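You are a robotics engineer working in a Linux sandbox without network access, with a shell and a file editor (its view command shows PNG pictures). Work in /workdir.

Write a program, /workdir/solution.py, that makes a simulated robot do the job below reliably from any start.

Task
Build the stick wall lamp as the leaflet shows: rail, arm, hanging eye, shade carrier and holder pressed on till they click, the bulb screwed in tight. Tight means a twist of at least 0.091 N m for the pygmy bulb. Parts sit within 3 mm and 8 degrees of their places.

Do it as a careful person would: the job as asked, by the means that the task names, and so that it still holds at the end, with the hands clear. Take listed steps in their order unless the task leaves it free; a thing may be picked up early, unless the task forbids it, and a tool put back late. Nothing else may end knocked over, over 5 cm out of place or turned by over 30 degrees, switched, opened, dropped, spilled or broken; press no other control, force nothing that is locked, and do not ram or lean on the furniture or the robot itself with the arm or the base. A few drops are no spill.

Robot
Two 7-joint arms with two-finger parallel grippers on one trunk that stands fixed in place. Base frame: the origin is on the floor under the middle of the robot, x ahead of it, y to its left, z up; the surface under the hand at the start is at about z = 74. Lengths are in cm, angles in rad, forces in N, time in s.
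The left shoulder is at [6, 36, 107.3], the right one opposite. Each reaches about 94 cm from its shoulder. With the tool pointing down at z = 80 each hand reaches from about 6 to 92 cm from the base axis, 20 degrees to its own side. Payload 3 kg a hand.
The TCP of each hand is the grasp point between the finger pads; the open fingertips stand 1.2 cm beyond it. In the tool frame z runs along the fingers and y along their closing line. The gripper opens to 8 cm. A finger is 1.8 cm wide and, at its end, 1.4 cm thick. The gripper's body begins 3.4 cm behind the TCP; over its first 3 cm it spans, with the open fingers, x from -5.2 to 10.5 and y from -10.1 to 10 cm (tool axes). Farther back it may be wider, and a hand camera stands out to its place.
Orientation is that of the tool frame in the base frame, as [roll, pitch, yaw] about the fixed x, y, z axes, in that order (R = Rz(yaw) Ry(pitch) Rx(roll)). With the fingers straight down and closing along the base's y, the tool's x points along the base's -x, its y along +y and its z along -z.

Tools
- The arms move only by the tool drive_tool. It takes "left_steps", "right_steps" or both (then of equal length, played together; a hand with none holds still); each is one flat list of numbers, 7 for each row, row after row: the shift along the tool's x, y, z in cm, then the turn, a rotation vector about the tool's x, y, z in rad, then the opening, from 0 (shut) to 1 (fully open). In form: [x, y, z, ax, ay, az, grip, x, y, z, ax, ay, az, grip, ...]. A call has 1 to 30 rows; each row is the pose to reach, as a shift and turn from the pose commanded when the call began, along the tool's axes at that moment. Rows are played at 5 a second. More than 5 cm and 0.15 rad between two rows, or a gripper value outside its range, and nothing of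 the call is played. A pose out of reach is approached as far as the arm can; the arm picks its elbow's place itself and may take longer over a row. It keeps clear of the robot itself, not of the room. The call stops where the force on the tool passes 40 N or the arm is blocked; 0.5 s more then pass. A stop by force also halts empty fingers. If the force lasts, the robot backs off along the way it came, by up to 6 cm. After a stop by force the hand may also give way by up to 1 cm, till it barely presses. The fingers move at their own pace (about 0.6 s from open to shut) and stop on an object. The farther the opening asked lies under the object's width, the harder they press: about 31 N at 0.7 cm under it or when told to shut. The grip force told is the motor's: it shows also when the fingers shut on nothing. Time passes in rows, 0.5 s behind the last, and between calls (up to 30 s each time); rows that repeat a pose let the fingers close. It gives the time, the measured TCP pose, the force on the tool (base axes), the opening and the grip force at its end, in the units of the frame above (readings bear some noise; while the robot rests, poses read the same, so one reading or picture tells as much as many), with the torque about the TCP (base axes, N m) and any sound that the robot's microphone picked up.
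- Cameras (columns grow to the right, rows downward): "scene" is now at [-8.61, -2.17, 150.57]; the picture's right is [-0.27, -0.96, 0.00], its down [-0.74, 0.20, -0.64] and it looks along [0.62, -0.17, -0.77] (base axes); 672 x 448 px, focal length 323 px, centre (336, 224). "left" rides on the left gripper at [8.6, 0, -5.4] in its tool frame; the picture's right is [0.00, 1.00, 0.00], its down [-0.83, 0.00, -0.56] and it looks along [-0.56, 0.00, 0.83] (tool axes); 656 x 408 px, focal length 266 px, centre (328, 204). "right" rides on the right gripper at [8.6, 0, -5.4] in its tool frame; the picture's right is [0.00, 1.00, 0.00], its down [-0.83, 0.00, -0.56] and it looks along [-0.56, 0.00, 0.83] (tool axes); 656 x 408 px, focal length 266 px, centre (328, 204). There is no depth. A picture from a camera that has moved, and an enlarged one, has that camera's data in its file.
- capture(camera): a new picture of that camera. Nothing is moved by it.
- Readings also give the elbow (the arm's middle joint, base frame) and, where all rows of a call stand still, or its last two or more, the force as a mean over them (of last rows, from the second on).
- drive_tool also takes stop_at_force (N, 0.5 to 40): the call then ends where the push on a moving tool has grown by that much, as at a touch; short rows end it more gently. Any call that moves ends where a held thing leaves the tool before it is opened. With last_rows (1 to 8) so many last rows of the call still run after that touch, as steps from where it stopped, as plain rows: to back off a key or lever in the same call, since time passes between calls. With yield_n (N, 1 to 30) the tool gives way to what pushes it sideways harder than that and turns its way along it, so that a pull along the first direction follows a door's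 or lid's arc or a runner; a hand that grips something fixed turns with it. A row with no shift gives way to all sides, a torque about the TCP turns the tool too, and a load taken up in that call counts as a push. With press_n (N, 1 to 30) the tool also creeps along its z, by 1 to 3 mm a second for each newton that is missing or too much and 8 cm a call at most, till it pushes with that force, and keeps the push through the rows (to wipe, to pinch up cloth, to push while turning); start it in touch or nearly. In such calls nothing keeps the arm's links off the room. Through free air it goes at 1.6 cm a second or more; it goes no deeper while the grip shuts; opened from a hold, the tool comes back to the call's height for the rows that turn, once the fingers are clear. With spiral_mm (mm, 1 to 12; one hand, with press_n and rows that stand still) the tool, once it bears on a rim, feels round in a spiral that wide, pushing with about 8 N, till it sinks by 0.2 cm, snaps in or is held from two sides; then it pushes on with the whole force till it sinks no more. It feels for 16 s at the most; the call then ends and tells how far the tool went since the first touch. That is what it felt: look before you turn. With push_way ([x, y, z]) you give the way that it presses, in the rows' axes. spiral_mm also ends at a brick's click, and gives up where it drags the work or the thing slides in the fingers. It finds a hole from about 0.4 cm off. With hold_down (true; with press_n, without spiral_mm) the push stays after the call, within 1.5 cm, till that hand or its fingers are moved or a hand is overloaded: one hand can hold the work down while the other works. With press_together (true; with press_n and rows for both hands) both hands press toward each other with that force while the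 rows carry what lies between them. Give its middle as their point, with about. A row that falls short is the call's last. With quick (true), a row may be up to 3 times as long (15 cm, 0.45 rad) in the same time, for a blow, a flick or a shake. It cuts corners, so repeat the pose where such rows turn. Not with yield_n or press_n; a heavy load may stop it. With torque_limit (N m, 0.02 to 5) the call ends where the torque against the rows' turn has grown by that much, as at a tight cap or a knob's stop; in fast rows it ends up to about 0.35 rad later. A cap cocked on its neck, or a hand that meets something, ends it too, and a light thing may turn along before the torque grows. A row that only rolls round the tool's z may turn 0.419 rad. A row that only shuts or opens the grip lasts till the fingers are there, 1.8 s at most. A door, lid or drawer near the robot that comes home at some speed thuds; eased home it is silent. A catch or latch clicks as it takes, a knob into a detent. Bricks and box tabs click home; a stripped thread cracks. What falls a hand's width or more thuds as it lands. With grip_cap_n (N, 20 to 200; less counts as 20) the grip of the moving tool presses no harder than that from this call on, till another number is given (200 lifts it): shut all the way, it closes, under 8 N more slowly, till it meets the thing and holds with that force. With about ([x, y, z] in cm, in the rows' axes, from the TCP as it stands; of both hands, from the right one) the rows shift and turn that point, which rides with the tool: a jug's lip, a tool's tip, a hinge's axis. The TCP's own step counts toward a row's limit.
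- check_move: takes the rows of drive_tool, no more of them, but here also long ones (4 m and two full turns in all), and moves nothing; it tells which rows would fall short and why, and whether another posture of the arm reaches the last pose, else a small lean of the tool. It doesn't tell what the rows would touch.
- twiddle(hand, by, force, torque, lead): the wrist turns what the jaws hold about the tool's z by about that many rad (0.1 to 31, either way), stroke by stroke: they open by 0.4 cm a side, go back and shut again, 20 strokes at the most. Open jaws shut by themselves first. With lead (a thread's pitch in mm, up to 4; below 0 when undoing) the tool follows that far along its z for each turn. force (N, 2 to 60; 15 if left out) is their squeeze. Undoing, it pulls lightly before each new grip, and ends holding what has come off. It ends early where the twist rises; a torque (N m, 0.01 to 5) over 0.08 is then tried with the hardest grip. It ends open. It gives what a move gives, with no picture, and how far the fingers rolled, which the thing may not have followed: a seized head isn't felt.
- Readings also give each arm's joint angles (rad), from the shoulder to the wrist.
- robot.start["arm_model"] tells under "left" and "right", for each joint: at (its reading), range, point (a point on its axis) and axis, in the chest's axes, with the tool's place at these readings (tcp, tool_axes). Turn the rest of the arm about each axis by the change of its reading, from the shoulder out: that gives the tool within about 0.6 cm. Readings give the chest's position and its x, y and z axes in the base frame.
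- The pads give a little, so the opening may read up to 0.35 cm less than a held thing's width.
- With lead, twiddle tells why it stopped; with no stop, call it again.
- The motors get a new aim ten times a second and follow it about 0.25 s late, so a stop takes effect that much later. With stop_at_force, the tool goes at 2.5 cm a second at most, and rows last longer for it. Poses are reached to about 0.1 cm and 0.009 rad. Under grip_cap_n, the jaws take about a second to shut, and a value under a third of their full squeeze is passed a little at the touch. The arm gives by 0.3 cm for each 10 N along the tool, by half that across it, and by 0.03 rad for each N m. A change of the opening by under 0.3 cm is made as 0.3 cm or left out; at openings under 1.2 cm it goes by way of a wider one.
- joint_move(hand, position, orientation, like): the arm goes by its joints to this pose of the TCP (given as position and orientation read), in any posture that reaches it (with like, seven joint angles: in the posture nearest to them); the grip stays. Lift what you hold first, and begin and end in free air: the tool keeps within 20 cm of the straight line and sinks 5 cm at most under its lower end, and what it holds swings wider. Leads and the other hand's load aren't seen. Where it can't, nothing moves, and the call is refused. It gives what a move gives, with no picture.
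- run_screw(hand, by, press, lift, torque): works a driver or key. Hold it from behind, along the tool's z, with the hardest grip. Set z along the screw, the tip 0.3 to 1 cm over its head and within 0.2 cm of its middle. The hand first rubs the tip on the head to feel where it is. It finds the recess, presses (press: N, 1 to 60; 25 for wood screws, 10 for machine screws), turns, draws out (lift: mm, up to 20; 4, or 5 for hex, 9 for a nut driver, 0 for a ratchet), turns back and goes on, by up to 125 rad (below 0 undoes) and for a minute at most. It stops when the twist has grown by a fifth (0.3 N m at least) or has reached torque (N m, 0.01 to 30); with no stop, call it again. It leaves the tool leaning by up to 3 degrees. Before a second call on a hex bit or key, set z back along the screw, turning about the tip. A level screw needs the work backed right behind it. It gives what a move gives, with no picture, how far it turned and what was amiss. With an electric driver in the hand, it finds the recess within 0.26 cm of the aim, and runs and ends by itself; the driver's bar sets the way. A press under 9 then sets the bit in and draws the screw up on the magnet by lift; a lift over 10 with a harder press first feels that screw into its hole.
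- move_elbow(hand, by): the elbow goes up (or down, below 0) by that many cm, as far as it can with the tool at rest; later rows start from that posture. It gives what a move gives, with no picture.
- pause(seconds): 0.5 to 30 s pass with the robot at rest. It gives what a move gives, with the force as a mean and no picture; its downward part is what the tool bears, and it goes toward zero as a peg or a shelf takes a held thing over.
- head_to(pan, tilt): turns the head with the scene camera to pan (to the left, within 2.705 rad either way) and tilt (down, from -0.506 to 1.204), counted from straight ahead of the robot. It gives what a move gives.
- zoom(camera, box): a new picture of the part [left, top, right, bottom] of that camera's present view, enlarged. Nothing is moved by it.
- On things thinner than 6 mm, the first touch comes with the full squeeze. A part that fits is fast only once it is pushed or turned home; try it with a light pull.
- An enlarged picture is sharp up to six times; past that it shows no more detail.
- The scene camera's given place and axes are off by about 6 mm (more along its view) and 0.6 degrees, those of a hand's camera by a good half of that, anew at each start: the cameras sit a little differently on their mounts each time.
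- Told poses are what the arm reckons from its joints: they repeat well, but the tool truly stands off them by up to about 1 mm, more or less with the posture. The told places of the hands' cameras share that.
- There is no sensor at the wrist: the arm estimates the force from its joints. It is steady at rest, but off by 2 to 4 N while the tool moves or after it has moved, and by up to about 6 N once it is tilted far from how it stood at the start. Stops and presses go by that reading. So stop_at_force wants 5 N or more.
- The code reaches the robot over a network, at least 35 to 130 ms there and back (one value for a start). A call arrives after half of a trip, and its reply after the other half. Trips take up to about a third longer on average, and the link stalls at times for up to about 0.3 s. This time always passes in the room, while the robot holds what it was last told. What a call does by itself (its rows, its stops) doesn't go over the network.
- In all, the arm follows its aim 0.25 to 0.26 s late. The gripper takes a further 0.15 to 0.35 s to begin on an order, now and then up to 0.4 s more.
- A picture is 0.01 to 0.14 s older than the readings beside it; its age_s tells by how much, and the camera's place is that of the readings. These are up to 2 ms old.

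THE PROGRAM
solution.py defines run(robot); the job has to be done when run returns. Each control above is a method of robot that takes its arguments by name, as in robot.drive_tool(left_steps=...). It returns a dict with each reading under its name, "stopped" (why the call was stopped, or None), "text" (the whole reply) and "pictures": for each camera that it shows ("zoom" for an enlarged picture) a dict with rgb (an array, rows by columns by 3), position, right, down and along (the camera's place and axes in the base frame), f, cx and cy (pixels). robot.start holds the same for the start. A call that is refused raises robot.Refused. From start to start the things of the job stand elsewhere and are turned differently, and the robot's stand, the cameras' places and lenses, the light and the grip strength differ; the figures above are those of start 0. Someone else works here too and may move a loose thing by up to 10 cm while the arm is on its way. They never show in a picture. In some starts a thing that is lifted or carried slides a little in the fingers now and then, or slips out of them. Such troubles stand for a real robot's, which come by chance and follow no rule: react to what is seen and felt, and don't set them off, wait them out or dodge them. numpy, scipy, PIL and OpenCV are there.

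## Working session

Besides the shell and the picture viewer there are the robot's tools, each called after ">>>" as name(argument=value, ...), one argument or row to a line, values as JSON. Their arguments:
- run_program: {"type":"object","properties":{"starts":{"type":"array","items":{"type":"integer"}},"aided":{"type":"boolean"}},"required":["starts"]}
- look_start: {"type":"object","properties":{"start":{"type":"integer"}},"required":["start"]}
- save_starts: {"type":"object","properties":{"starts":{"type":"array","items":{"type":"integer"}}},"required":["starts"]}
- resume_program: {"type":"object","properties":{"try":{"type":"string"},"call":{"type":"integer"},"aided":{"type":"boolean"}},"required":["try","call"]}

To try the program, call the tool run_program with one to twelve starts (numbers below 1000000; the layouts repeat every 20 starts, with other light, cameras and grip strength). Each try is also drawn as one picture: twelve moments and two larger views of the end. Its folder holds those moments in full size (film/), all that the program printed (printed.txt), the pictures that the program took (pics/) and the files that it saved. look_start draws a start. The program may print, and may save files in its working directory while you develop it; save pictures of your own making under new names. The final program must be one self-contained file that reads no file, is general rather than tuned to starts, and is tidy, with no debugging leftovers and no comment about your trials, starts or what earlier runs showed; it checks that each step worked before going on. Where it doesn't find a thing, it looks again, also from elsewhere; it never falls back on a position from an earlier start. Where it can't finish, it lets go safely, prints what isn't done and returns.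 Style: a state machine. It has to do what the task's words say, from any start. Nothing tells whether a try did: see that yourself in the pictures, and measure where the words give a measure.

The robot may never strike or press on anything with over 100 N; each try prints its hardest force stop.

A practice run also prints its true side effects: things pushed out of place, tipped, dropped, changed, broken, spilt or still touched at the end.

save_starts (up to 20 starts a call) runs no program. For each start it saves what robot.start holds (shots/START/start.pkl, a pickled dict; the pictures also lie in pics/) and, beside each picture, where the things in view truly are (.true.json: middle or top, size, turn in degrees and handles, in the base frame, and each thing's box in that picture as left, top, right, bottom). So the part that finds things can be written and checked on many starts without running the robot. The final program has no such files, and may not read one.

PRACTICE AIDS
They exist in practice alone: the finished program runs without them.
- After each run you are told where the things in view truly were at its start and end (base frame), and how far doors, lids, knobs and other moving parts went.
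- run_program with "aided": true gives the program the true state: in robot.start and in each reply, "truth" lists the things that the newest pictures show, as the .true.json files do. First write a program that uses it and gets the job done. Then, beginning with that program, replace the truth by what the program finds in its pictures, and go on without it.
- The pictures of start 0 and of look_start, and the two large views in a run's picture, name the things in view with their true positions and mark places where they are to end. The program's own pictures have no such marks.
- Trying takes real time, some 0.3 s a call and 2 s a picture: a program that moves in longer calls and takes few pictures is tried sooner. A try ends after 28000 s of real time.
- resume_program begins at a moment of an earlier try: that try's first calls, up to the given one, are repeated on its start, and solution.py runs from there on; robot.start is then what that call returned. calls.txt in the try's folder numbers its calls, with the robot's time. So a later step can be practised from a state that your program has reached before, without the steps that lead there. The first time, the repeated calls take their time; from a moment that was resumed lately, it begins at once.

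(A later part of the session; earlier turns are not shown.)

```bash
cd /workdir && cat src/e_hand.py src/e_plan.py
```

```text
# ---------------------------------------------------------------------------- the hands

DOWN = pose(turn=(0, PI, 0))
OPEN = 8.0


class Trouble(Exception):
    """Something did not go as planned."""


def tool_pose(point, yaw, pitch=0.0):
    """Fingers down, the camera looking along the yaw; pitch swings the camera's sight downward."""
    return flat(*point, yaw) @ pose(turn=(0, pitch, 0)) @ DOWN


class Link:
    """The robot's controls, with the newest readings and the clicks that were heard."""

    def __init__(self, robot):
        self.robot, self.readings, self.clicks = robot, dict(robot.start), 0

    def __call__(self, control, **arguments):
        try:
            reply = getattr(self.robot, control)(**arguments)
        except self.robot.Refused as refusal:
            raise Trouble(f"{control} was refused: {refusal}") from refusal
        if "left_position" in reply:
            self.readings = reply
        self.clicks += str(reply.get("heard")).count("snap")
        return reply

    def settle(self):
        self("pause", seconds=0.6)


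class Arm:
    """An arm's joints, to tell which poses (in the base frame) it holds with ease."""

    def __init__(self, start, side):
        model = start["arm_model"][side]
        chest = axes_at(start["chest position"], *unit(np.array(start["chest axes"])[1:]))
        self.rest = np.array(model["at"])
        self.axes, self.points = unit(np.array(model["axis"]) @ chest[:3, :3].T), apply(chest, model["point"])
        self.tool = chest @ axes_at(model["tcp"], *unit(np.array(model["tool_axes"])[1:]))
        self.low, self.high = np.array(model["range"]).T + [[0.04], [-0.04]]
        self.low[3] = 0.5       # the arm never stretches quite straight
        self.easy = np.r_[self.rest[:6], (self.low[6] + self.high[6]) / 2]

    def forward(self, angles):
        """For rows of joint angles: the tool's poses, and the joints' axes and places."""
        m, step = np.tile(np.eye(4), (2, len(angles), 1, 1))
        axes, points = [], []
        for axis, point, turn in zip(self.axes, self.points, (angles - self.rest).T):
            axes.append(m[:, :3, :3] @ axis)
            points.append(m[:, :3, :3] @ point + m[:, :3, 3])
            step[:, :3, :3] = Rotation.from_rotvec(np.outer(turn, axis)).as_matrix()
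            step[:, :3, 3] = point - step[:, :3, :3] @ point
            m = m @ step
        return m @ self.tool, np.stack(axes, 1), np.stack(points, 1)

    def solve(self, goals):
        """Joint angles for the goals, and their strain: about 1 at ease, infinite out of reach."""
        angles = np.tile(self.easy, (len(goals), 1))
        for weight in np.r_[np.full(30, 0.1), np.zeros(8)]:
            tools, axes, points = self.forward(angles)
            turn = Rotation.from_matrix(goals[:, :3, :3] @ tools[:, :3, :3].transpose(0, 2, 1)).as_rotvec()
            miss = np.c_[(goals - tools)[:, :3, 3] / 30, turn][..., None]
            rates = np.concatenate([np.cross(axes, tools[:, None, :3, 3] - points) / 30, axes], 2)
            tight = np.exp((self.low - angles) / 0.25) - np.exp((angles - self.high) / 0.25)
            pull = weight * (0.5 * (self.easy - angles) + 3 * tight)[..., None]
            back = rates.transpose(0, 2, 1)
            step = (pull + rates @ np.linalg.solve(back @ rates + 0.003 * np.eye(6), miss - back @ pull))[..., 0]
            step /= np.maximum(1, np.abs(step).max(1, keepdims=True) / 0.3)
            angles = (angles + step).clip(self.low, self.high)
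        strain = 4 * np.abs(tight).sum(1) + 0.15 * ((angles - self.easy) ** 2).sum(1)
        return angles, np.where(np.abs(miss).max((1, 2)) < 0.01, strain, np.inf)


class Hand:
    def __init__(self, link, side, scene):
        self.link, self.side, self.scene = link, side, scene
        self.arm = Arm(link.readings, side)
        self.sign = 1 if side == "left" else -1
        self.partner = None
        self.board = np.eye(4)       # the board in the base frame, as this arm reckons
        self.offset = np.eye(4)      # the camera's true pose against its told one
        self.aim = self.reading()    # the pose last commanded, in the base frame
        self.opening = self.gap
        self.load = None             # what it holds, as a body in the tool frame
        picture = link.readings["pictures"][side]
        self.mount = inverse(self.aim) @ camera_pose(picture)
        self.lens = {key: picture[key] for key in ("rgb", "f", "cx", "cy")}

    # ---- readings

    def reading(self):
        m = pose(self.link.readings[self.side + "_position"])
        m[:3, :3] = Rotation.from_euler("xyz", self.link.readings[self.side + "_orientation"]).as_matrix()
        return m

    @property
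    def tool(self):
        return inverse(self.board) @ self.reading()

    @property
    def held(self):
        """The pose of what it holds."""
        return self.tool @ self.load.pose

    @property
    def gap(self):
        return self.link.readings[self.side + "_finger_gap"]

    @property
    def angles(self):
        return np.array(self.link.readings[self.side + "_joint angles"])

    @property
    def push(self):
        """The force with which the tool bears down."""
        return self.link.readings[self.side + "_force"][2]

    def body(self):
        return Body(hand_shape(self.gap), self.tool)

    def swing(self, tool):
        """The tool's yaw from this hand's middle posture, counted outward."""
        middle = PI / 2 - 0.6 * self.sign
        across = tool[:3, 1]
        return -self.sign * ((np.arctan2(-across[0], across[1]) - middle + PI) % (2 * PI) - PI)

    def solve(self, goals):
        return self.arm.solve(self.board @ np.reshape(goals, (-1, 4, 4)))

    def strain(self, goals):
        return self.solve(goals)[1] if len(goals) else np.zeros(0)

    # ---- plain moves

    def rows(self, steps):
        return [float(x) for step in steps for x in (*step, np.clip(self.opening / OPEN, 0, 1))]

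    def play(self, steps, **options):
        """Plays rows, given as vectors from the commanded pose, and keeps track of that pose."""
        reply = self.link("drive_tool", **{self.side + "_steps": self.rows(steps)}, **options)
        self.aim = self.reading() if reply["stopped"] else self.aim @ from_vector(steps[-1])
        if self.load and ("left the tool" in str(reply["stopped"]) or self.gap < 0.08):
            self.scene.last_seen, self.load = self.held[:3, 3], None
            raise Trouble(f"the {self.scene.kind.name} slipped out of the {self.side} hand")
        return reply

    def move(self, goal, speed=3.0, **options):
        """Goes straight to a pose, gently at both ends, at about `speed` cm a row."""
        while True:
            way = to_vector(inverse(self.aim) @ self.board @ goal)
            count = max(1, int(np.ceil(max(np.linalg.norm(way[:3]) / speed, np.linalg.norm(way[3:]) / 0.09))))
            shares = (1 - np.cos(np.linspace(0, PI, min(count, 29) + 2)[1:])) / 2 * min(1, 29 / count)
            reply = self.play(np.outer(shares, way), **options)
            if reply["stopped"] or count <= 29:
                break
        distance, angle = apart(self.aim, self.reading())
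        self.aim = between(self.aim, self.reading(), 1.0 if distance > 0.15 or angle > 0.015 else 0.3)
        return reply

    def go(self, goal, speed=3.0):
        """A move through free air, which has to arrive."""
        for _ in range(2):
            stopped = self.move(goal, speed)["stopped"]
            distance, angle = apart(self.tool, goal)
            if stopped:
                raise Trouble(f"the {self.side} hand was stopped: {stopped}")
            if distance < 0.3 and angle < 0.03:
                return
        raise Trouble(f"the {self.side} hand fell short by {distance:.1f} cm and {angle:.2f} rad")

    def feel(self, shift, force, pace=0.25):
        """Shifts the tool along the board's axes till it meets the force.  Tells whether it did."""
        way = np.r_[(inverse(self.aim) @ self.board)[:3, :3] @ shift, 0, 0, 0]
        count = int(np.clip(np.ceil(np.linalg.norm(shift) / pace), 1, 30))
        return bool(self.play(np.outer(np.arange(1, count + 1) / count, way), stop_at_force=force)["stopped"])

    def creep(self, goal):
        """Goes the last bit of a way by feel.  Tells how far short of the goal it met something twice."""
        for _ in range(2):
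            if not self.feel(goal[:3, 3] - self.tool[:3, 3], 8, 0.4):
                return 0.0
        return apart(goal, self.tool)[0]

    def relax(self):
        """Takes back whatever the tool is pushed beyond where it stands."""
        if apart(self.aim, self.reading())[0] > 0.15:
            self.play(np.outer((0.4, 0.8, 1), to_vector(inverse(self.aim) @ self.reading())))

    def set_gap(self, gap, squeeze=200):
        self.opening = min(gap, OPEN)
        self.play(np.zeros((2, 6)), grip_cap_n=squeeze)

    def let_go(self, room=0.4):
        self.load = None
        self.set_gap(self.gap + 2 * room)

    def reaches(self, *goals):
        steps = [to_vector(inverse(self.aim) @ self.board @ goal) for goal in goals]
        reply = self.link("check_move", **{self.side + "_steps": self.rows(steps)})
        return not reply.get(self.side + " hand would fall short")

    # ---- ways round the things on the board

    def room_check(self, margin):
        """A function that tells whether the hand and its load keep a distance on a straight way."""
        points = hand_points(self.gap)
        if self.load:
            points = np.vstack([points, apply(self.load.pose, surface_points(self.load.shape.corners))])
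        bodies, partner = self.scene.bodies(), [self.partner.body()]
        if self.partner.load:
            partner.append(Body(self.partner.load.shape, self.partner.held))

        def room(at):
            cloud = apply(at, points)
            return min(clearance(cloud, bodies, margin + 0.1), distance_to(cloud, partner, margin + 1.1) - 1)

        def free(a, b, least=None):
            least = min(room(a), 0.6) - 0.4 if least is None else least
            count = 2 + int(apart(a, b)[0] + 12 * apart(a, b)[1])
            return all(room(between(a, b, share)) > least for share in np.linspace(0, 1, count))

        return free

    def route(self, goal, margin):
        """Stops on a way up, across and down, as low as the things about allow; None if there is none."""
        start, free = self.tool, self.room_check(margin)
        halfway = []
        if apart(start, goal)[1] > 1.5:
            middle = (self.angles + self.solve(goal)[0]) / 2
            halfway = [inverse(self.board) @ self.arm.forward(middle)[0][0]]
        for height in np.arange(max(start[2, 3], goal[2, 3]), 50, 1.5):
            stops = [raised(end, height - end[2, 3]) for end in (start, *halfway, goal)]
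            if halfway:
                stops[1][:3, 3] = (stops[0] + stops[2])[:3, 3] / 2
            if all(free(a, b, margin) for a, b in zip(stops, stops[1:])):
                return [*stops, goal] if free(start, stops[0]) and free(stops[-1], goal, 0.2) else None
        return None

    def follow(self, stops):
        for stop in stops:
            if apart(stop, self.tool)[0] > 0.3 or apart(stop, self.tool)[1] > 0.02:
                self.go(stop, 2.0 if stop is stops[-1] else 3.0)

    def travel_to_any(self, goals, margin=2.0):
        """Goes to the first of the goals that can be reached, and tells which that is; else None."""
        goals = list(goals)
        for goal, strain in zip(goals, self.strain(goals)):
            stops = self.route(goal, margin) if strain < np.inf else None
            if stops and self.reaches(*stops):
                self.follow(stops)
                return goal
        return None

    def travel(self, goal, margin=2.0):
        stops = self.route(goal, margin)
        if not stops or not self.reaches(*stops):
            raise Trouble(f"no free way for the {self.side} hand")
        self.follow(stops)

    def park(self):
        """Goes high to its own side, by its joints if the wrist has flipped over."""
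        goal = tool_pose((-26 * self.sign, -4, 32), PI / 2 - 0.6 * self.sign)
        if self.travel_to_any([goal]) is not None and abs(self.angles[4]) < 1.8:
            return
        self.move(raised(self.tool, max(0, 38 - self.tool[2, 3])), 1.0, stop_at_force=12)
        if self.tool[2, 3] < 30:
            raise Trouble(f"the {self.side} hand cannot rise")
        high = self.board @ raised(goal, 6)
        self.link("joint_move", hand=self.side, position=high[:3, 3].tolist(), like=self.solve(raised(goal, 6))[0][0].tolist(),
                  orientation=Rotation.from_matrix(high[:3, :3]).as_euler("xyz").tolist())
        self.aim = self.reading()

    # ---- the camera

    def facing(self, point, distance, yaw, pitch):
        """The tool pose at which the camera has the point in the middle of its picture."""
        tool = tool_pose((0, 0, 0), yaw, pitch)
        tool[:3, 3] = point - apply(tool @ self.mount, (0, 0, distance))
        return tool

    def look_down_on(self, point, turn, pitch):
        """Takes the camera to a place high over a point, about as asked.  Tells whether there was one."""
        tallest = max([apply(b.pose, b.shape.bounds())[:, 2].max() for b in self.scene.bodies()], default=0)
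        distance = 29 + max(0, tallest - 12)
        changes = ((0, 1), (0.2, 1), (0.2, 0.7), (0.4, 1), (0.4, 0.7), (-0.2, 1), (-0.2, 0.7))
        goals = [self.facing(point, distance, PI / 2 + turn * share * self.sign, pitch - less) for less, share in changes]
        if self.travel_to_any(goals) is None:
            return False
        self.link.settle()
        return True

    def view(self, picture):
        fingers = Body(Shape(blanks=palm_boxes()[:2] + finger_boxes(self.gap)), self.tool)
        return View(picture, inverse(self.board) @ camera_pose(picture) @ self.offset, [fingers, self.partner.body()])

    def look(self, points):
        """An enlarged picture that takes in these points."""
        whole = View(self.lens, self.tool @ self.mount @ self.offset)
        pixels = whole.project(np.asarray(points, float))[0].clip(0, whole.size)
        half = whole.size / 2 * np.clip((np.ptp(pixels, axis=0) / whole.size).max(), 1 / 6, 1)
        centre = ((pixels.min(0) + pixels.max(0)) / 2).clip(half, whole.size - half)
        corners = [int(round(x)) for x in (*(centre - half), *(centre + half))]
        return self.view(self.link("zoom", camera=self.side, box=corners)["pictures"]["zoom"])

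    def look_round(self, points):
        """Enlarged pictures of the points from several sides."""
        return [self.look(points) for turn, pitch in ((0.0, 0.0), (0.9, 0.1), (-0.5, 0.6), (-1.5, 0.0))
                if self.look_down_on(points.mean(0), turn, pitch)]

    def scan(self):
        """Wide views of this hand's half of the board, which also calibrate its camera."""
        told, views, misfit = [], [], np.inf
        for x, turn, pitch in ((23, 0.0, 0.0), (23, 0.8, 0.15), (13, -0.5, 0.6), (18, -1.4, 0.1)):
            if self.look_down_on((-x * self.sign, 0, 0), turn, pitch):
                picture = self.link("capture", camera=self.side)["pictures"][self.side]
                view = self.view(picture)
                if register(view, rough=not views):
                    told.append(camera_pose(picture))
                    views.append(view)
                    self.board, self.offset, misfit = calibrate(told, [v.camera for v in views], self.board)
        log('calib', self.side, len(views), to_vector(self.board), to_vector(self.offset), misfit)
        if len(views) < 3 or misfit > 12:
            raise Trouble("the board's grid was not made out")
        return views


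# ---------------------------------------------------------------------------- choosing grasps

STAND_OFF = 13.0     # from how far a hand comes straight in to a part that the other one holds


@dataclass(eq=False)
class Grasp:
    pose: np.ndarray     # the tool in the part's frame
    width: float         # the fingers' gap on the part
    opening: float       # their gap before
    cost: float = 0.0


@dataclass(eq=False)
class Hold:
    """A hand that has the part in a grasp, with the part at a pose."""
    hand: Hand
    grasp: Grasp
    at: np.ndarray
    cost: float = 0.0

    @property
    def tool(self):
        return self.at @ self.grasp.pose


@dataclass(eq=False)
class Plan:
    """How a part is picked up and put in; if the hands differ, where one gives it to the other."""
    pick: Hold
    seat: Hold
    meeting: np.ndarray = None


def closing_lines(item):
    """Directions across a round part's axis, the first of them level."""
    up = item.pose[2, :3]
    first = np.arctan2(up[0], -up[1]) if abs(up[2]) < 0.98 else PI / 2
    return [np.array([np.cos(t), np.sin(t), 0]) for t in first + np.arange(8) * PI / 8]


def fitting_grasps(item):
    """The grasps in which a part can be put into its place."""
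    kind = item.kind
    first = np.arctan2(*closing_lines(item)[0][1::-1]) - PI / 2 if kind.round else 0.0
    return [Grasp(tool_pose(grip, first + 2 * PI * k / kind.sides, lean), kind.width,
                  min(OPEN, kind.width + 2 * kind.room), 1.5 * abs(lean) + 2 * lean ** 2 + 2.5 * (rank > 0))
            for rank, grip in enumerate(kind.grips) for k in range(kind.sides) for lean in span(kind.lean, 0.15)]


def other_grasps(item):
    """Grasps from above at those of the part's pinches that lie about level."""
    shape, up = item.kind.shape, item.pose[2, :3]
    outline = shape.at[::max(1, len(shape.at) // 300)]
    palm, grasps = Shape(blanks=palm_boxes(0.3)), []
    pinches = [(point, side * unit(np.array(line, float)), width) for point, given, width in item.kind.pinches
               for line in (closing_lines(item) if given is None else [given]) for side in (1, -1)]
    for point, line, width in pinches:
        if abs(line @ up) > 0.6:
            continue
        for lean, aside, depth in itertools.product(span(0.9, 0.3), (0, 0.5, -0.5), (0, 0.45, 0.8, 1.05)):
            tool = axes_at(point, line, -up) @ pose(turn=lean * Y) @ pose((aside, 0, -depth))
            local = apply(inverse(tool), outline)
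            beside = (np.abs(local[:, 0]) < 1.1) & (local[:, 2] < 1.2) & (np.abs(local[:, 1]) > width / 2 + 0.2)
            if not beside.any() and not palm.holds(local).any():
                cost = 1 + 1.5 * depth ** 2 + abs(aside)
                grasps += [Grasp(tool, width, min(OPEN, width + spare), cost + 1 / spare) for spare in (1.2, 0.6)]
    return grasps


def tightness(grasp, way, bodies):
    """A cost for how closely the open hand passes things at these tool poses; infinite if it would meet them.

    The fingertips may come down to what the part lies on."""
    room = 1.3
    for tool in way:
        if clearance(apply(raised(tool, 0.22), finger_points(grasp.opening)), bodies, 0.2) < 0.14:
            return np.inf
        room = clearance(apply(tool, PALM_POINTS), bodies, room)
        if room < 0.05:
            return np.inf
    return 3 * (1.3 - room)


def feasible(holds, way, bodies):
    """Those of the holds that have room along a way and are within reach, cheapest first."""
    costs = {}
    for hold in holds:
        key = (hold.grasp.opening, *hold.tool.round(2).ravel())
        if key not in costs:
            costs[key] = tightness(hold.grasp, way(hold.tool), bodies)
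        hold.cost += hold.grasp.cost + costs[key] + 0.25 * abs(hold.hand.swing(hold.tool) - 0.8)
    for hand in {hold.hand for hold in holds}:
        mine = [hold for hold in holds if hold.hand is hand and hold.cost < np.inf]
        for hold, strain in zip(mine, hand.strain([hold.tool for hold in mine])):
            hold.cost += 0.3 * strain
    return sorted((hold for hold in holds if hold.cost < np.inf), key=lambda hold: hold.cost)


def picks(hands, item, grasps):
    bodies = hands[0].scene.bodies(item)
    holds = [Hold(hand, grasp, item.pose, 2.0 * (hand.sign * item.pose[0, 3] > 0) + 2 * (1 + down))
             for grasp in grasps for down in [(item.pose @ grasp.pose)[2, 2]] if down < -0.45 for hand in hands]
    return feasible(holds, lambda tool: [backed(tool, back) for back in (0, 2, 4.5)], bodies)


def seats(hands, item, grasps):
    scene = hands[0].scene
    homes = scene.homes()
    holds = [Hold(hand, grasp, min(homes, key=lambda home: abs(hand.swing(home @ grasp.pose) - 0.8)))
             for grasp in grasps for hand in hands]
    return feasible(holds, lambda tool: [raised(tool, up) for up in (0, 2, 4)], scene.bodies(item))


def pass_each_other(a, b):
    """Whether either hand can come and go while the other holds the part."""
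    if a.pose[:3, 2] @ b.pose[:3, 2] > 0.3:
        return False
    for moving, still in ((a, b), (b, a)):
        other = [Body(hand_shape(still.width), still.pose)]
        for back in (0, 1.5, 3, 6, 9):
            if distance_to(apply(backed(moving.pose, back), hand_points(moving.opening)), other, 0.3) < 0.25:
                return False
    return True


def meetings(giver, taker, shape):
    """Poses of the part over the board at which both hands hold it with ease, the best first."""
    turns = Rotation.random(1500, random_state=0).as_matrix()
    giving, taking = (turns @ hold.grasp.pose[:3, 2] for hold in (giver, taker))
    uncrossed = giver.hand.sign * unit(giving - taking)[:, 0] > 0.5
    turns = turns[(giving[:, 2] < 0.1) & (taking[:, 2] < 0.1) & uncrossed]
    places = lattice((-17, -4, 15), (-7,), (15, 22, 32))
    poses = np.tile(np.eye(4), (len(places), len(turns), 1, 1))
    poses[..., :3, :3] = turns
    poses[..., :3, 3] = places[:, None] - turns @ shape.middle
    poses = poses.reshape(-1, 4, 4)
    if not len(poses):
        return
    solved = [hold.hand.solve(poses @ hold.grasp.pose) for hold in (giver, taker)]
    cost = solved[0][1] + solved[1][1] + 0.15 * poses[:, 2, 3]
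    bodies = giver.hand.scene.bodies()

    def has_room(hold, angles, at):
        tools = [backed(at @ hold.grasp.pose, back) for back in (0, STAND_OFF / 2, STAND_OFF)]
        joints = apply(inverse(hold.hand.board), hold.hand.arm.forward(angles[None])[2][0, 3:])
        return (all(clearance(apply(tool, hand_points(OPEN)), bodies, 2.6) > 2.5 for tool in tools)
                and clearance(joints, bodies, 10) > 9 and hold.hand.strain(tools[-1:])[0] < np.inf)

    for k in np.argsort(cost)[:min(150, np.isfinite(cost).sum())]:
        if all(has_room(hold, angles[k], poses[k]) for hold, (angles, _) in zip((giver, taker), solved)):
            yield poses[k]


def direct_plans(picking, seating):
    by_grasp = {(seat.hand, seat.grasp): seat for seat in seating}
    plans = [Plan(pick, by_grasp[pick.hand, pick.grasp]) for pick in picking if (pick.hand, pick.grasp) in by_grasp]
    return sorted(plans, key=lambda plan: plan.pick.cost + plan.seat.cost + 0.4 * apart(plan.pick.at, plan.seat.at)[1])


def relay_plans(picking, seating, shape):
    """Plans in which one hand picks the part up and the other takes it over."""
    pairs = sorted(((pick, seat) for pick in picking for seat in seating if pick.hand is not seat.hand),
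                   key=lambda pair: pair[0].cost + pair[1].cost)
    passing = (pair for pair in pairs[:20000] if pass_each_other(pair[0].grasp, pair[1].grasp))
    for pick, seat in itertools.islice(passing, 12):
        for meeting in itertools.islice(meetings(pick, seat, shape), 2):
            yield Plan(pick, seat, meeting)
```

```bash
cd /workdir && cat src_v1/f_job.py
```

```text
# ---------------------------------------------------------------------------- the job

@dataclass(eq=False)
class Item:
    """A part that lies about, on its stand or not."""
    kind: Kind
    pose: np.ndarray
    stored: bool

    def body(self, play=(0,) * 6):
        return Body(self.kind.stored if self.stored else self.kind.shape, self.pose, play)


@dataclass(eq=False)
class Progress:
    """What is known of the work so far."""
    step: int = 0
    plate: np.ndarray = None
    lamp: Shape = PLATE.shape
    items: list = field(default_factory=list)
    stands: list = field(default_factory=list)
    item: Item = None
    worker: str = "left"
    grasp: np.ndarray = None
    tries: int = 0


LEVEL_PLAY = (1, 1, 0.03, 0, 0, 0.2)


class Job:
    """The state machine.  Each state is a method that returns the next one."""

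    def __init__(self, robot):
        self.link = Link(robot)
        self.hands = {side: Hand(self.link, side) for side in ("left", "right")}
        self.now = Progress()

    def run(self):
        state = self.survey
        while state:
            state = state()

    # ---- helpers

    @property
    def kind(self):
        return STEPS[self.now.step][0]

    @property
    def home(self):
        return self.now.plate @ pose(STEPS[self.now.step][1])

    @property
    def worker(self):
        return self.hands[self.now.worker]

    def other(self, hand):
        return self.hands["right" if hand.side == "left" else "left"]

    def obstacles(self, but=None):
        now = self.now
        bodies = [item.body() for item in now.items if item is not but] + now.stands
        bodies += [Body(GLASS, item.pose) for item in now.items if item.kind is BULB and item is not but]
        return bodies + ([Body(now.lamp, now.plate)] if now.plate is not None else [])

    def route(self, hand, goal, margin):
        """Stops on a way up, across and down, as low as the things about allow; None if there is none."""
        points = surface_points(hand_boxes(hand.gap), 1.5)
        if hand.load:
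            points = np.vstack([points, apply(hand.load.pose, surface_points(hand.load.shape.corners))])
        bodies, partner = self.obstacles(), [self.other(hand).body()]

        def room(at):
            cloud = apply(at, points)
            return min(clearance(cloud, bodies, margin + 0.1), clearance(cloud, partner, margin + 1.1) - 1)

        def free(a, b, least):
            count = 2 + int(apart(a, b)[0] + 12 * apart(a, b)[1])
            return all(room(between(a, b, share)) > least for share in np.linspace(0, 1, count))

        start = hand.tool
        for height in np.arange(max(start[2, 3], goal[2, 3]), 48, 1.5):
            stops = [raised(end, height - end[2, 3]) for end in (start, goal)]
            if abs(hand.swing(start) - hand.swing(goal)) > 2.4:
                stops.insert(1, tool_pose((stops[0] + stops[1])[:3, 3] / 2, PI / 2 - 0.6 * hand.sign))
            if all(free(a, b, margin) for a, b in zip(stops, stops[1:])):
                if free(start, stops[0], min(room(start), 0.6) - 0.3) and free(stops[-1], goal, 0.3):
                    return stops
                break
        return None

    def follow(self, hand, stops, goal):
        for stop in stops:
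            if apart(stop, hand.tool)[0] > 0.3 or apart(stop, hand.tool)[1] > 0.02:
                hand.go(stop)
        if apart(goal, hand.tool)[0] > 0.3:
            hand.go(goal, 2.0)

    def travel(self, hand, goal, margin=2.0):
        stops = self.route(hand, goal, margin)
        if stops is None:
            raise Trouble(f"no free way for the {hand.side} hand")
        self.follow(hand, stops, goal)

    def travel_to_any(self, hand, goals, margin=2.0):
        """Goes to the first of the goals that can be reached.  Tells whether there was one."""
        for goal in goals:
            stops = self.route(hand, goal, margin)
            if stops is not None and hand.reaches(*stops, goal):
                self.follow(hand, stops, goal)
                return True
        return False

    def park(self, hand):
        self.travel(hand, tool_pose((-26 * hand.sign, -4, 30), PI / 2 - 0.6 * hand.sign))

    def settle(self):
        self.link("pause", seconds=0.6)

    def scan(self, hand):
        """Wide views of this hand's half of the board, which also calibrate its camera."""
        told, views = [], []
        tallest = max([b.pose[2, 3] + b.shape.high[2] for b in self.obstacles()], default=0)
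        distance = 29 + 1.25 * max(0, tallest - 12)
        for x, turn, pitch in ((23, 0.0, 0.0), (23, 0.8, 0.15), (13, -0.5, 0.6), (18, -1.4, 0.1)):
            goals = (hand.facing((-x * hand.sign, 0, 0), distance, PI / 2 + turn * share * hand.sign, pitch - less)
                     for less, share in ((0, 1), (0.2, 1), (0.2, 0.7), (0.4, 1), (0.4, 0.7), (-0.2, 1), (-0.2, 0.7)))
            if not self.travel_to_any(hand, goals):
                continue
            self.settle()
            picture = self.link("capture", camera=hand.side)["pictures"][hand.side]
            view = hand.view(picture)
            if register(view, rough=not views):
                told.append(camera_pose(picture))
                views.append(view)
                hand.board, hand.offset, misfit = calibrate(told, [v.camera for v in views], hand.board)
        if len(views) < 3:
            raise Trouble("the board's grid was not made out")
        log('calib', hand.side, len(views), to_vector(hand.board), to_vector(hand.offset), misfit)
        if misfit > 12:
            raise Trouble("the views of the board disagree")
        return views

    def twins(self, item):
        """The poses that a rough look cannot tell from the item's."""
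        middle = pose(item.kind.shape.middle * (1, 1, 0))
        flips = (0, PI) if item.kind.turns == 1 else (0,)
        return [item.pose @ middle @ flat(0, 0, 0, flip) @ inverse(middle) for flip in flips]

    def pin_down(self, views, item, reach, flips=True):
        """The best fit of an item to the views."""
        shape = item.body().shape
        turn = min(0.4, 2 * reach / np.linalg.norm((shape.high - shape.low)[:2]))
        fits = [locate(views, Body(shape, start, LEVEL_PLAY), (reach, reach, 0, 0, 0, turn))
                for start in (self.twins(item) if flips else [item.pose])]
        return max(fits, key=lambda fit: fit.support)

    def plan_grasp(self, item):
        """The hand and the grasp, in the part's frame, that leave the most room at both ends."""
        kind, options = item.kind, []
        hand = self.worker
        points = surface_points(hand_boxes(min(OPEN, kind.width + 2 * kind.room))[:6])
        bodies = self.obstacles(item)
        for k, pitch in itertools.product(range(kind.grips), (0, 0.15, -0.15, 0.3, -0.3, 0.45, -0.45)):
            grasp = tool_pose(kind.grip, 2 * PI * k / kind.grips, pitch)
            home = self.nearest_home(item.pose)
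            ends = (item.pose @ grasp, home @ grasp)
            swings = np.array([hand.swing(end) for end in ends])
            if np.abs(swings).max() < 2.0:
                room = min(clearance(apply(raised(end, up), points), bodies, 1.6) for end in ends for up in (0, 2, 4))
                options.append((4 * room - 3 * abs(pitch) - 0.5 * np.abs(swings - 0.8).mean(), room, grasp, ends))
        for _, room, grasp, ends in sorted(options, key=lambda option: -option[0])[:6]:
            if room > 0.3 and hand.reaches(*ends):
                log('grasp', hand.side, 'room', room, 'swing', hand.swing(ends[0]), 'tilt', np.arccos(min(1, -grasp[2, 2])))
                return grasp
        raise Trouble(f"no free grasp on the {kind.name}")

    def nearest_home(self, at):
        homes = [self.home @ flat(0, 0, 0, 2 * PI * k / self.kind.turns) for k in range(self.kind.turns)]
        return min(homes, key=lambda home: apart(home, at)[1])

    def fit_region(self):
        """Points that bound what has to be seen to fit the present part."""
        r = self.kind.sight
        if self.kind is ARM:
            return apply(self.home, box(-4, 3, -2, 2, 0, 11))
        return apply(self.home, box(-r, r, -0.5 * r, 0.5 * r, -1, 3.5))

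    def post_watcher(self, work):
        """Puts the free hand where its camera sees the place from the far side."""
        hand = self.other(self.worker)
        spot = self.fit_region().mean(0)
        points = surface_points(hand_boxes(hand.gap), 1.5)
        busy = Body(Shape(blanks=hand_boxes(OPEN)), raised(work, self.kind.entry + 0.7))
        rise = 0.45 if spot[2] < 8 else 0.22
        goals = (hand.facing(spot, distance, PI / 2 - hand.sign * (PI / 2 - aside), rise + lift - 0.97)
                 for distance, aside, lift in itertools.product((25, 30, 34), (0.55, 0.3, 0.8, 0.0), (0, 0.2)))
        free = (goal for goal in goals if clearance(apply(goal, points), self.obstacles()) > 2.5
                and clearance(apply(goal, points), [busy], 6) > 4)
        if not self.travel_to_any(hand, free):
            raise Trouble("no place for the watching hand")

    def sight_lamp(self, views, reach, fixed=()):
        axes = pose(self.home[:3, 3])
        lamp = Body(self.now.lamp, self.now.plate, (1, 1, 0.1, 0.003, 0.003, 0.2), axes)
        return locate(views, lamp, (reach, reach, 0, 0, 0, reach / 8), fixed)

    def measure(self):
        """Fits the held part and the lamp to the pictures of both hands.  Tells whether both were seen."""
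        hand = self.worker
        self.settle()
        tool = hand.tool
        held = Body(hand.load.shape, tool @ hand.load.pose, (1, 0.1, 1, 0.01, 0.3, 0.3) if self.kind.grips > 4 else (1, 0.1, 1, 0.004, 0.3, 0.003), tool)
        region = np.vstack([self.fit_region(), apply(held.pose, box(*np.c_[held.shape.low, held.shape.high].ravel()).clip(None, (9, 9, 4)))])
        own, far = views = [hand.look(region), self.other(hand).look(region)]
        far.blockers.append(hand.body())
        own.blockers.append(self.other(hand).body())
        lamp = self.sight_lamp(views, 0.6, [held])
        far.play = (0.15, 0.15, 0.15, 0.003, 0.003, 0.003)
        refine(views, [lamp], [held], (0.25, 0.15, 0.1))
        far.play = (0,) * 6
        held = locate(views, held, (0.6, 0, 0.6, 0, 0.12, 0), [lamp])
        far.play = (0.05, 0.05, 0.05, 0.002, 0.002, 0.002)
        refine(views, [lamp, held], (), (0.1, 0.07, 0.05))
        show(self.kind.name, views, [lamp, held])
        log('measure: slid', to_vector(inverse(tool) @ held.pose @ inverse(hand.load.pose)), 'sup %.2f/%.0f' % (held.support, held.seen),
            'lamp', to_vector(lamp.pose), 'sup %.2f/%.0f' % (lamp.support, lamp.seen))
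        if min(held.support, lamp.support) < 0.35:
            return False
        hand.load.pose = inverse(tool) @ held.pose
        self.now.plate = lamp.pose
        return True

    def seat_pose(self):
        """The tool pose that has the held part in its place."""
        hand = self.worker
        return self.nearest_home(hand.tool @ hand.load.pose) @ inverse(hand.load.pose)

    def offset(self):
        """Where the held part stands from its place."""
        at = self.worker.tool @ self.worker.load.pose
        return to_vector(inverse(self.nearest_home(at)) @ at)

    # ---- states

    def survey(self):
        """Finds the board, calibrates the hand cameras and finds the plate and the parts."""
        now = self.now
        board = find_board(self.link("capture", camera="scene")["pictures"]["scene"])
        if board is None:
            raise Trouble("the board was not found")
        for hand in self.hands.values():
            hand.board = board
        views = []
        for hand in self.hands.values():
            self.park(self.other(hand))
            views += self.scan(hand)
        volume = carve(views)
        now.items = []
        dump('scan', views)
        options = []
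        for kind in [PLATE] + list(dict(STEPS)):
            found = match(volume, kind.stored, flat(0, 0, kind.stand_z))
            for score, at in found:
                if score > found[0][0] - 0.2:
                    fit = self.pin_down(views, Item(kind, at, True), 0.5)
                    options.append((score + fit.support, Item(kind, fit.pose, True)))
                    log(kind.name, '%.2f %.2f' % (score, fit.support), to_vector(fit.pose)[[0, 1, 5]])
        wanted = [PLATE] + [kind for kind, _ in STEPS]
        for merit, item in sorted(options, key=lambda option: -option[0]):
            if item.kind in wanted and all(apart(item.pose, other.pose)[0] > 3 for other in now.items):
                wanted.remove(item.kind)
                now.items.append(item)
        plate = next(item for item in now.items if item.kind is PLATE)
        now.items.remove(plate)
        now.plate = plate.pose
        return self.approach

    def approach(self):
        """Goes over the next part and looks at it closely."""
        now, kind = self.now, self.kind
        log('=====', kind.name, self.link.readings['t'])
        item = now.item = min((i for i in now.items if i.kind is kind), key=lambda i: -i.pose[1, 3])
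        side = "left" if item.pose[0, 3] < now.plate[0, 3] else "right"
        if side != now.worker:
            self.park(self.worker)
        now.worker = side
        now.grasp = self.plan_grasp(item)
        hand = self.worker
        hand.set_gap(kind.width + 2 * kind.room)
        self.travel(hand, raised(item.pose @ now.grasp, 4), 1.2)
        self.post_watcher(self.nearest_home(item.pose) @ now.grasp)
        self.settle()
        shape = item.body().shape
        view = hand.look(apply(item.pose, box(*np.c_[shape.low - 0.8, shape.high + 0.8].ravel())))
        fit = self.pin_down([view], item, 0.5, False)
        show(kind.name, [view], [fit])
        log('sight', to_vector(fit.pose), fit.support)
        item.pose = fit.pose
        return self.pick

    def pick(self):
        now, kind, hand = self.now, self.kind, self.worker
        item = now.item
        goal = item.pose @ now.grasp
        hand.go(raised(goal, 3))
        if hand.feel(goal[:3, 3] - hand.tool[:3, 3], 8, 0.5):
            raise Trouble(f"the fingers met something at the {kind.name}")
        hand.set_gap(0, kind.squeeze)
        log('gap', hand.gap, 'at', to_vector(inverse(goal) @ hand.tool))
        if abs(hand.gap - kind.width) > 0.25:
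            raise Trouble(f"the fingers did not close on the {kind.name}")
        hand.load = Body(kind.shape, inverse(hand.tool) @ item.pose)
        hand.load.pose[1, 3] = 0
        now.items.remove(item)
        if item.stored and kind.stand:
            now.stands.append(Body(Shape(blanks=kind.stand), item.pose))
        hand.go(raised(hand.tool, 3.5), 1.0)
        return self.carry

    def carry(self):
        self.travel(self.worker, raised(self.seat_pose(), self.kind.entry + self.kind.hover), 1.0)
        return self.align

    def align(self):
        hand, kind = self.worker, self.kind
        for _ in range(3):
            if not self.measure():
                raise Trouble("not seen")
            off = self.offset()
            log('off', off)
            if off[2] > kind.entry + 3:
                hand.go(raised(self.seat_pose(), off[2]), 0.5)
                hand.feel(np.array([0, 0, kind.entry + 1.0 - off[2]]), 6, 0.5)
                continue
            hand.go(raised(self.seat_pose(), kind.entry + 0.35), 0.5)
            if np.abs(off[:2]).max() < 0.3 and np.abs(off[3:]).max() < 0.03:
                break
        return self.insert

    def insert(self):
        """Lowers the part till it is in its place or something stops it twice at the same height."""
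        hand, kind = self.worker, self.kind
        log('before', self.offset())
        height = np.inf
        while height - self.offset()[2] > 0.08 and self.offset()[2] > (0.2 if kind.clicks else 0.06):
            height = self.offset()[2]
            way = self.seat_pose()[:3, 3] - hand.tool[:3, 3]
            met = hand.feel(way * (1 + 0.2 / np.linalg.norm(way)), 6, 0.2)
            log('in', met, self.offset(), hand.link.readings[hand.side + '_force'], self.link.clicks)
        return self.press if kind.clicks else self.steady if kind is BULB else self.release

    def press(self):
        """Pushes in short strokes till the part is down and has clicked."""
        hand = self.worker
        clicks, start, rest = self.link.clicks, hand.tool, hand.push
        depth = self.offset()[2] + 0.45
        for _ in range(8):
            error = self.seat_pose()[:3, 3] - hand.tool[:3, 3]
            met = hand.feel(np.r_[0.7 * error[:2], -depth], min(36 - hand.push + rest, 30), 0.1)
            log('press', met, self.offset(), hand.link.readings[hand.side + '_force'], self.link.clicks)
            if met or hand.push > 33 or self.link.clicks > clicks and self.offset()[2] < 0.2:
                break
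            depth = 0.25
        hand.relax()
        log('relaxed', self.offset(), hand.link.readings[hand.side + '_force'])
        return self.release

    def release(self):
        now, hand, kind = self.now, self.worker, self.kind
        home = self.nearest_home(hand.tool @ hand.load.pose)
        hand.set_gap(kind.width + 0.8)
        hand.load = None
        hand.go(raised(hand.tool, 3.5), 1.0)
        self.settle()
        region = self.fit_region()
        own, far = views = [hand.look(region), self.other(hand).look(region)]
        far.blockers.append(hand.body())
        part = Body(kind.shape, home, (.3, .3, 1, .05, .05, .1))
        lamp = self.sight_lamp(views, 0.6, [part])
        far.play = (0.15, 0.15, 0.15, 0.003, 0.003, 0.003)
        refine(views, [lamp], [part], (0.25, 0.15, 0.1))
        far.play = (0,) * 6
        part.pose = lamp.pose @ inverse(now.plate) @ home
        part = locate(views, part, (.2, .2, .8, 0, 0, 0), [lamp])
        refine(views, [lamp, part], (), (0.1, 0.07, 0.05))
        now.plate = lamp.pose
        show(kind.name + ' done', views, [lamp, part])
        log('placed', to_vector(inverse(self.nearest_home(part.pose)) @ part.pose), 'sup %.2f' % part.support, 'lamp', to_vector(lamp.pose), '%.2f' % lamp.support)
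        now.lamp = now.lamp.joined(kind.shape, inverse(now.plate) @ self.nearest_home(part.pose), kind is BRACE)
        now.step += 1
        return self.approach if now.step < len(STEPS) else self.finish

    def steady(self):
        """The free hand takes the holder from the side, so that no joint of the lamp bears the twist."""
        hand = self.other(self.worker)
        barrel = apply(self.now.plate, HOLDER_BARREL)
        hand.set_gap(6)
        points = surface_points(hand_boxes(hand.gap), 1.5)
        for aside, pitch in itertools.product((0.3, 0.0, 0.6, -0.3), (-PI / 2, -1.35)):
            goal = tool_pose(barrel, PI / 2 - hand.sign * (PI / 2 - aside), pitch)
            way = [goal @ pose((0, 0, -back)) for back in (16, 4, 0)]
            if all(clearance(apply(stop, points), self.obstacles()) > 0.4 for stop in way) and hand.reaches(*way):
                break
        else:
            raise Trouble("the holder cannot be reached from the side")
        log('steady', aside, pitch)
        self.travel(hand, way[0])
        hand.go(way[1])
        self.settle()
        view = hand.look(apply(self.now.plate, box(-8, 0, -4, 4, 7, 18)))
        view.blockers.append(self.worker.body())
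        lamp = self.sight_lamp([view], 0.3)
        shift = apply(lamp.pose, HOLDER_BARREL) - barrel
        log('shift', shift, lamp.support)
        show('steady', [view], [lamp])
        if lamp.support > 0.45:
            goal[:3, 3] += goal[:3, 1] * (goal[:3, 1] @ shift)
        if hand.feel(goal[:3, 3] - hand.tool[:3, 3], 8, 0.5):
            raise Trouble("the fingers met something at the holder")
        hand.set_gap(HOLDER.width + 0.7)
        hand.set_gap(0, 20)
        log('gap', hand.gap)
        if abs(hand.gap - HOLDER.width) > 0.25:
            raise Trouble("the fingers did not close on the holder")
        return self.tighten

    def tighten(self):
        hand, holding = self.worker, self.other(self.worker)
        for by in (20, 2):
            r = self.link("twiddle", hand=hand.side, by=by, force=15, torque=0.2, lead=2.8)
            log('twiddle', r['stopped'], r['fingers rolled'], r['strokes'])
        hand.aim = hand.reading()
        hand.load = None
        hand.set_gap(5)
        hand.go(raised(hand.tool, 4), 1.0)
        log('hold', holding.link.readings[holding.side + '_force'], to_vector(inverse(self.now.plate) @ holding.tool))
        met = holding.feel(np.array([0, 0, -0.25]), 5, 0.05)
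        log('hold', met, holding.link.readings[holding.side + '_force'], to_vector(inverse(self.now.plate) @ holding.tool))
        holding.set_gap(HOLDER.width + 0.5, 20)
        holding.set_gap(6)
        holding.go(holding.tool @ pose((0, 0, -16)), 1.5)
        self.now.lamp = self.now.lamp.joined(GLASS, pose(STEPS[self.now.step][1]))
        self.now.step += 1
        return self.approach

    def finish(self):
        for hand in self.hands.values():
            self.park(hand)


def run(robot):
    Job(robot).run()
```

```bash
cd /workdir && cat dev/dbg.py dev/build.py dev/ed.py dev/last.sh dev/x4.py
```

```text
# ======================= development hooks
import pickle, base64, zlib, time, sys, traceback
np.set_printoptions(precision=3, suppress=True, linewidth=200)
_N = [0]; _CALLS = [0]
def dump(n, views): pickle.dump([dict(rgb=v.rgb.astype(np.uint8), f=v.f, cx=v.centre[0], cy=v.centre[1], C=v.camera, bl=[(b.shape.source, b.pose) for b in v.blockers]) for v in views], open('d%03d_%s.pkl' % (_CALLS[0], n), 'wb'))
def log(*a): print(*a)
def _overlay(view, bodies):
    im = np.ascontiguousarray(view.rgb.astype(np.uint8))
    for b in bodies:
        P, px, n, sc, L = visible_edges(view, b, [o for o in bodies if o is not b])
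        if not len(P): continue
        off, cl = nearest_edges(view, px, n, max(1.5, 0.06 * np.median(sc)))
        for p, o, c, s in zip(px, off, cl, sc):
            col = (0, 0, 255) if c > .3 and abs(o / s) < .03 else (255, 0, 0) if c > .3 else (255, 0, 255)
            cv2.circle(im, tuple(int(x) for x in (p - .5) * 16), 14, col, -1, cv2.LINE_AA, 4)
    return im[::-1, ::-1]
def show(name, views, bodies):
    _N[0] += 1
    cv2.imwrite('o%02d_%s.jpg' % (_N[0], name.replace(' ', '_')), np.hstack([_overlay(v, bodies) for v in views])[..., ::-1], [1, 92])
_KINDS = {k.name: k for k in [PLATE] + [s[0] for s in STEPS]}
class _P(pickle.Pickler):
    def persistent_id(self, o):
        if isinstance(o, Kind): return ('k', o.name)
        if isinstance(o, Shape):
            for k in _KINDS.values():
                if o is k.shape: return ('s', k.name)
            return ('n', o.source)
        if isinstance(o, (Body, Item, Scene)):
            return ('o', type(o).__name__, id(o), dict(o.__dict__))
class _U(pickle.Unpickler):
    seen = {}
    def persistent_load(self, p):
        if p[0] == 'k': return _KINDS[p[1]]
        if p[0] == 's': return _KINDS[p[1]].shape
        if p[0] == 'n': return Shape(*p[1])
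        if p[2] not in self.seen:
            cls = globals()[p[1]]; o = cls.__new__(cls)
            if p[1] == 'Progress': o.__init__()
            o.__dict__.update(p[3]); self.seen[p[2]] = o
        return self.seen[p[2]]
_TRUE = {}; _BUSY = [""]
_call0 = Link.__call__
def _call(self, control, **a):
    _CALLS[0] += 1
    r = _call0(self, control, **a)
    for t in r.get('truth', []):
        old = _TRUE.setdefault(t['name'], [])
        d = lambda o: np.abs(np.r_[np.subtract(o['centre'], t['centre']) / 0.45, ((o['yaw'] - t['yaw'] + 180) % 360 - 180) / 4.5, (o['tilt'] - t['tilt']) / 4.5]).max()
        if not any(d(o) < 1 for o in old):
            if len(old) >= 1 + ('brace' in t['name']) and t['name'].split()[-1] not in _BUSY[0]:
                print('   CHANGE call', _CALLS[0], t['name'], t['centre'], t['yaw'], t['tilt'], 'was', old[-1]['centre'], old[-1]['yaw'], old[-1]['tilt'])
            old.append(t)
    if r.get('heard'): print('   heard', r['heard'])
    if r.get('stopped') and 'changed by as much' not in r['stopped']: print('   stopped', r['stopped'][:250])
    if control == 'check_move' and 'short' in r['text']: print('   check', r['text'][28:260])
    return r
Link.__call__ = _call
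_go0 = Hand.go
def _go(self, goal, *a, **k):
    try: return _go0(self, goal, *a, **k)
    except Trouble as t:
        if 'short' in str(t):
            print('   short', to_vector(goal), self.link.readings[self.side + '_joint angles']); self.reaches(goal)
        raise
Hand.go = _go
def _wrap(name):
    f = getattr(Job, name)
    def g(self):
        d = dict(state=name, now=self.now, calls=_CALLS[0], clicks=self.link.clicks, hands={s: {k: v for k, v in h.__dict__.items() if k not in ('link', 'lens')} for s, h in self.hands.items()})
        with open('st_%03d_%d_%s.pkl' % (_CALLS[0], self.now.step, name), 'wb') as fh: _P(fh).dump(d)
        _BUSY[0] = self.kind.name if self.now.step < len(STEPS) and name not in ('survey', 'approach', 'search') else ''
        return f(self)
    g.__name__ = name
    setattr(Job, name, g)
_src = [n for n in Job.__dict__ if callable(Job.__dict__[n])]
for _n in _src[_src.index('survey'):]:
    if Job.__dict__[_n].__code__.co_argcount == 1: _wrap(_n)
def tru(link, *names):
    out = {}
    for cam in ('scene', 'left', 'right'):
        r = _call0(link, 'capture', camera=cam); _CALLS[0] += 1
        for t in r.get('truth', []): out[t['name'] + str(round(t['centre'][0]) if 'brace' in t['name'] else '')] = t
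    print('  TRUE', '; '.join('%s %s y%s t%s z%s' % (n.split()[-1], t['centre'][:2], t['yaw'], t['tilt'], t['foot_top_z'][0]) for n, t in out.items() if not names or any(x in n for x in names)))
RESUME = None
def run(robot):
    import io
    t0 = time.time()
    if RESUME:
        d = _U(io.BytesIO(zlib.decompress(base64.b64decode(RESUME)))).load()
        pics = {s: dict(rgb=np.zeros((408, 656, 3), np.uint8), f=266.2, cx=328, cy=204, position=[0, 0, 0], right=[1, 0, 0], down=[0, 1, 0], along=[0, 0, 1]) for s in ('left', 'right')}
        st = dict(robot.start if 'left_position' in robot.start else robot.pause(seconds=0.5)); st['pictures'] = pics
        class R:
            start = st
            def __getattr__(s, n): return getattr(robot, n)
        job = Job(R()); job.now = d['now']; _CALLS[0] = d['calls'] + ('left_position' not in robot.start); job.link.clicks = d['clicks']
        for s, h in job.hands.items(): h.__dict__.update(d['hands'][s])
        first = getattr(job, d['state']); real = job.survey
        def once():
            job.survey = real
            return first()
        job.survey = once
    else:
        job = Job(robot)
    try: job.run()
    except Exception: traceback.print_exc(file=sys.stdout, limit=-3)
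    print('-' * 1600)
    print('real time %.0f cpu %.0f' % (time.time() - t0, time.process_time()))
import sys,glob,base64,zlib
src=''.join(open(f).read() for f in sorted(glob.glob('/workdir/src/[a-z]_*.py')))
dbg=open('/workdir/dev/dbg.py').read()
for a in sys.argv[1:]:
    if a.endswith('.pkl'): dbg=dbg.replace('RESUME = None','RESUME = %r'%base64.b64encode(zlib.compress(open(a,'rb').read())))
    elif a.endswith('.py'): dbg+=open(a).read()
open('/workdir/solution.py','w').write(src+dbg)
def sub(f,a,b,n=1):
    f='/workdir/src/'+f; s=open(f).read(); assert s.count(a)>=1,(f,a); assert n is None or s.count(a)==n,(f,a,s.count(a)); open(f,'w').write(s.replace(a,b))
#!/bin/bash
cat $(ls -d /workdir/runs/* | tail -${1:-1} | head -1)/printed.txt | grep -v '^ *$' | cut -c1-230

def _exp(self):
    now = self.now
    rng = np.random.default_rng(int(abs(self.hands['left'].board[0, 3]) * 1000))
    self.post_watcher = lambda w: None
    fallen = []
    spots = {-1: [(-24, -2), (-13, -5), (-11.5, 5), (-4, -2), (-22, 9), (-16, -10)], 1: [(24, -1), (12, 3), (5, 4), (13, -7), (22, 9)]}
    for s in spots.values(): rng.shuffle(s)
    for step in (3, 0, 1, 2, 4, 8, 7, 6, 5):
        now.step = step
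        try:
            hand = None
            Job.approach(self); hand = self.worker
            Job.pick(self)
            x, y = np.array(spots[-hand.sign].pop()) + rng.uniform(-1, 1, 2)
            at = hand.tool @ hand.load.pose
            goal = flat(x - at[0, 3], y - at[1, 3], rng.uniform(-1, 2)) @ hand.tool
            goal = goal @ pose(turn=rng.normal(0, 0.12, 3))
            for up in range(8):
                try: self.travel(hand, raised(goal, up), 1.0); break
                except Trouble as t:
                    if 'no free' not in str(t): raise
            hand.opening = min(OPEN, hand.gap + 1.5)
            hand.play(np.outer(np.arange(1, 5), np.r_[rng.normal(0, 0.5, 2), -0.3, 0, 0, 0]))
        except Trouble as t: print('trouble', t)
        if hand:
            hand.load = None; hand.move(raised(hand.tool, 10))
        fallen.append(self.kind.name)
    views = []
    for hand in self.hands.values():
        self.park(self.other(hand)); views += self.scan(hand)
    dump('wide', views)
    for h in self.hands.values(): self.park(h)
    T = {}
    for cam in ('scene', 'left', 'right'):
        for t in self.link('capture', camera=cam)['truth']: T[(t['name'], round(t['centre'][0]), round(t['centre'][1]))] = t
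    meta = []
    for side in ('left', 'right'):
        hand = self.hands[side]; self.park(self.other(hand))
        for t in T.values():
            if any(w in t['name'] for w in ('board', 'leaflet', 'plate')): continue
            p = apply(inverse(hand.board), t['centre'])
            if (p[0] < 0) != (side == 'left'): continue
            views = []
            for turn, pitch in ((0, 0), (0.9, 0.1), (-0.5, 0.6), (-1.5, 0.0)):
                goals = (hand.facing(p, 29, PI / 2 + turn * share * hand.sign, pitch - less) for less, share in ((0, 1), (0.2, 1), (0.2, 0.7), (0.4, 1), (0.4, 0.7), (-0.2, 1), (-0.2, 0.7)))
                try:
                    if not self.travel_to_any(hand, goals): continue
                except Trouble as e: print(e); continue
                self.settle()
                r = np.linalg.norm(t['size']) / 2 + 1.0
                views.append(hand.look(p + box(-r, r, -r, r, 0, 0) * 0.85))
            dump('near', views); meta.append((_CALLS[0], t, p))
            print(t['name'], p, t['yaw'], t['tilt'], t['foot_top_z'], len(views))
    with open('meta.pkl', 'wb') as fh: _P(fh).dump((meta, now, {s: h.board for s, h in self.hands.items()}))
_survey0 = Job.survey
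def _s(self):
    _survey0(self); _exp(self)
Job.survey = _s
```

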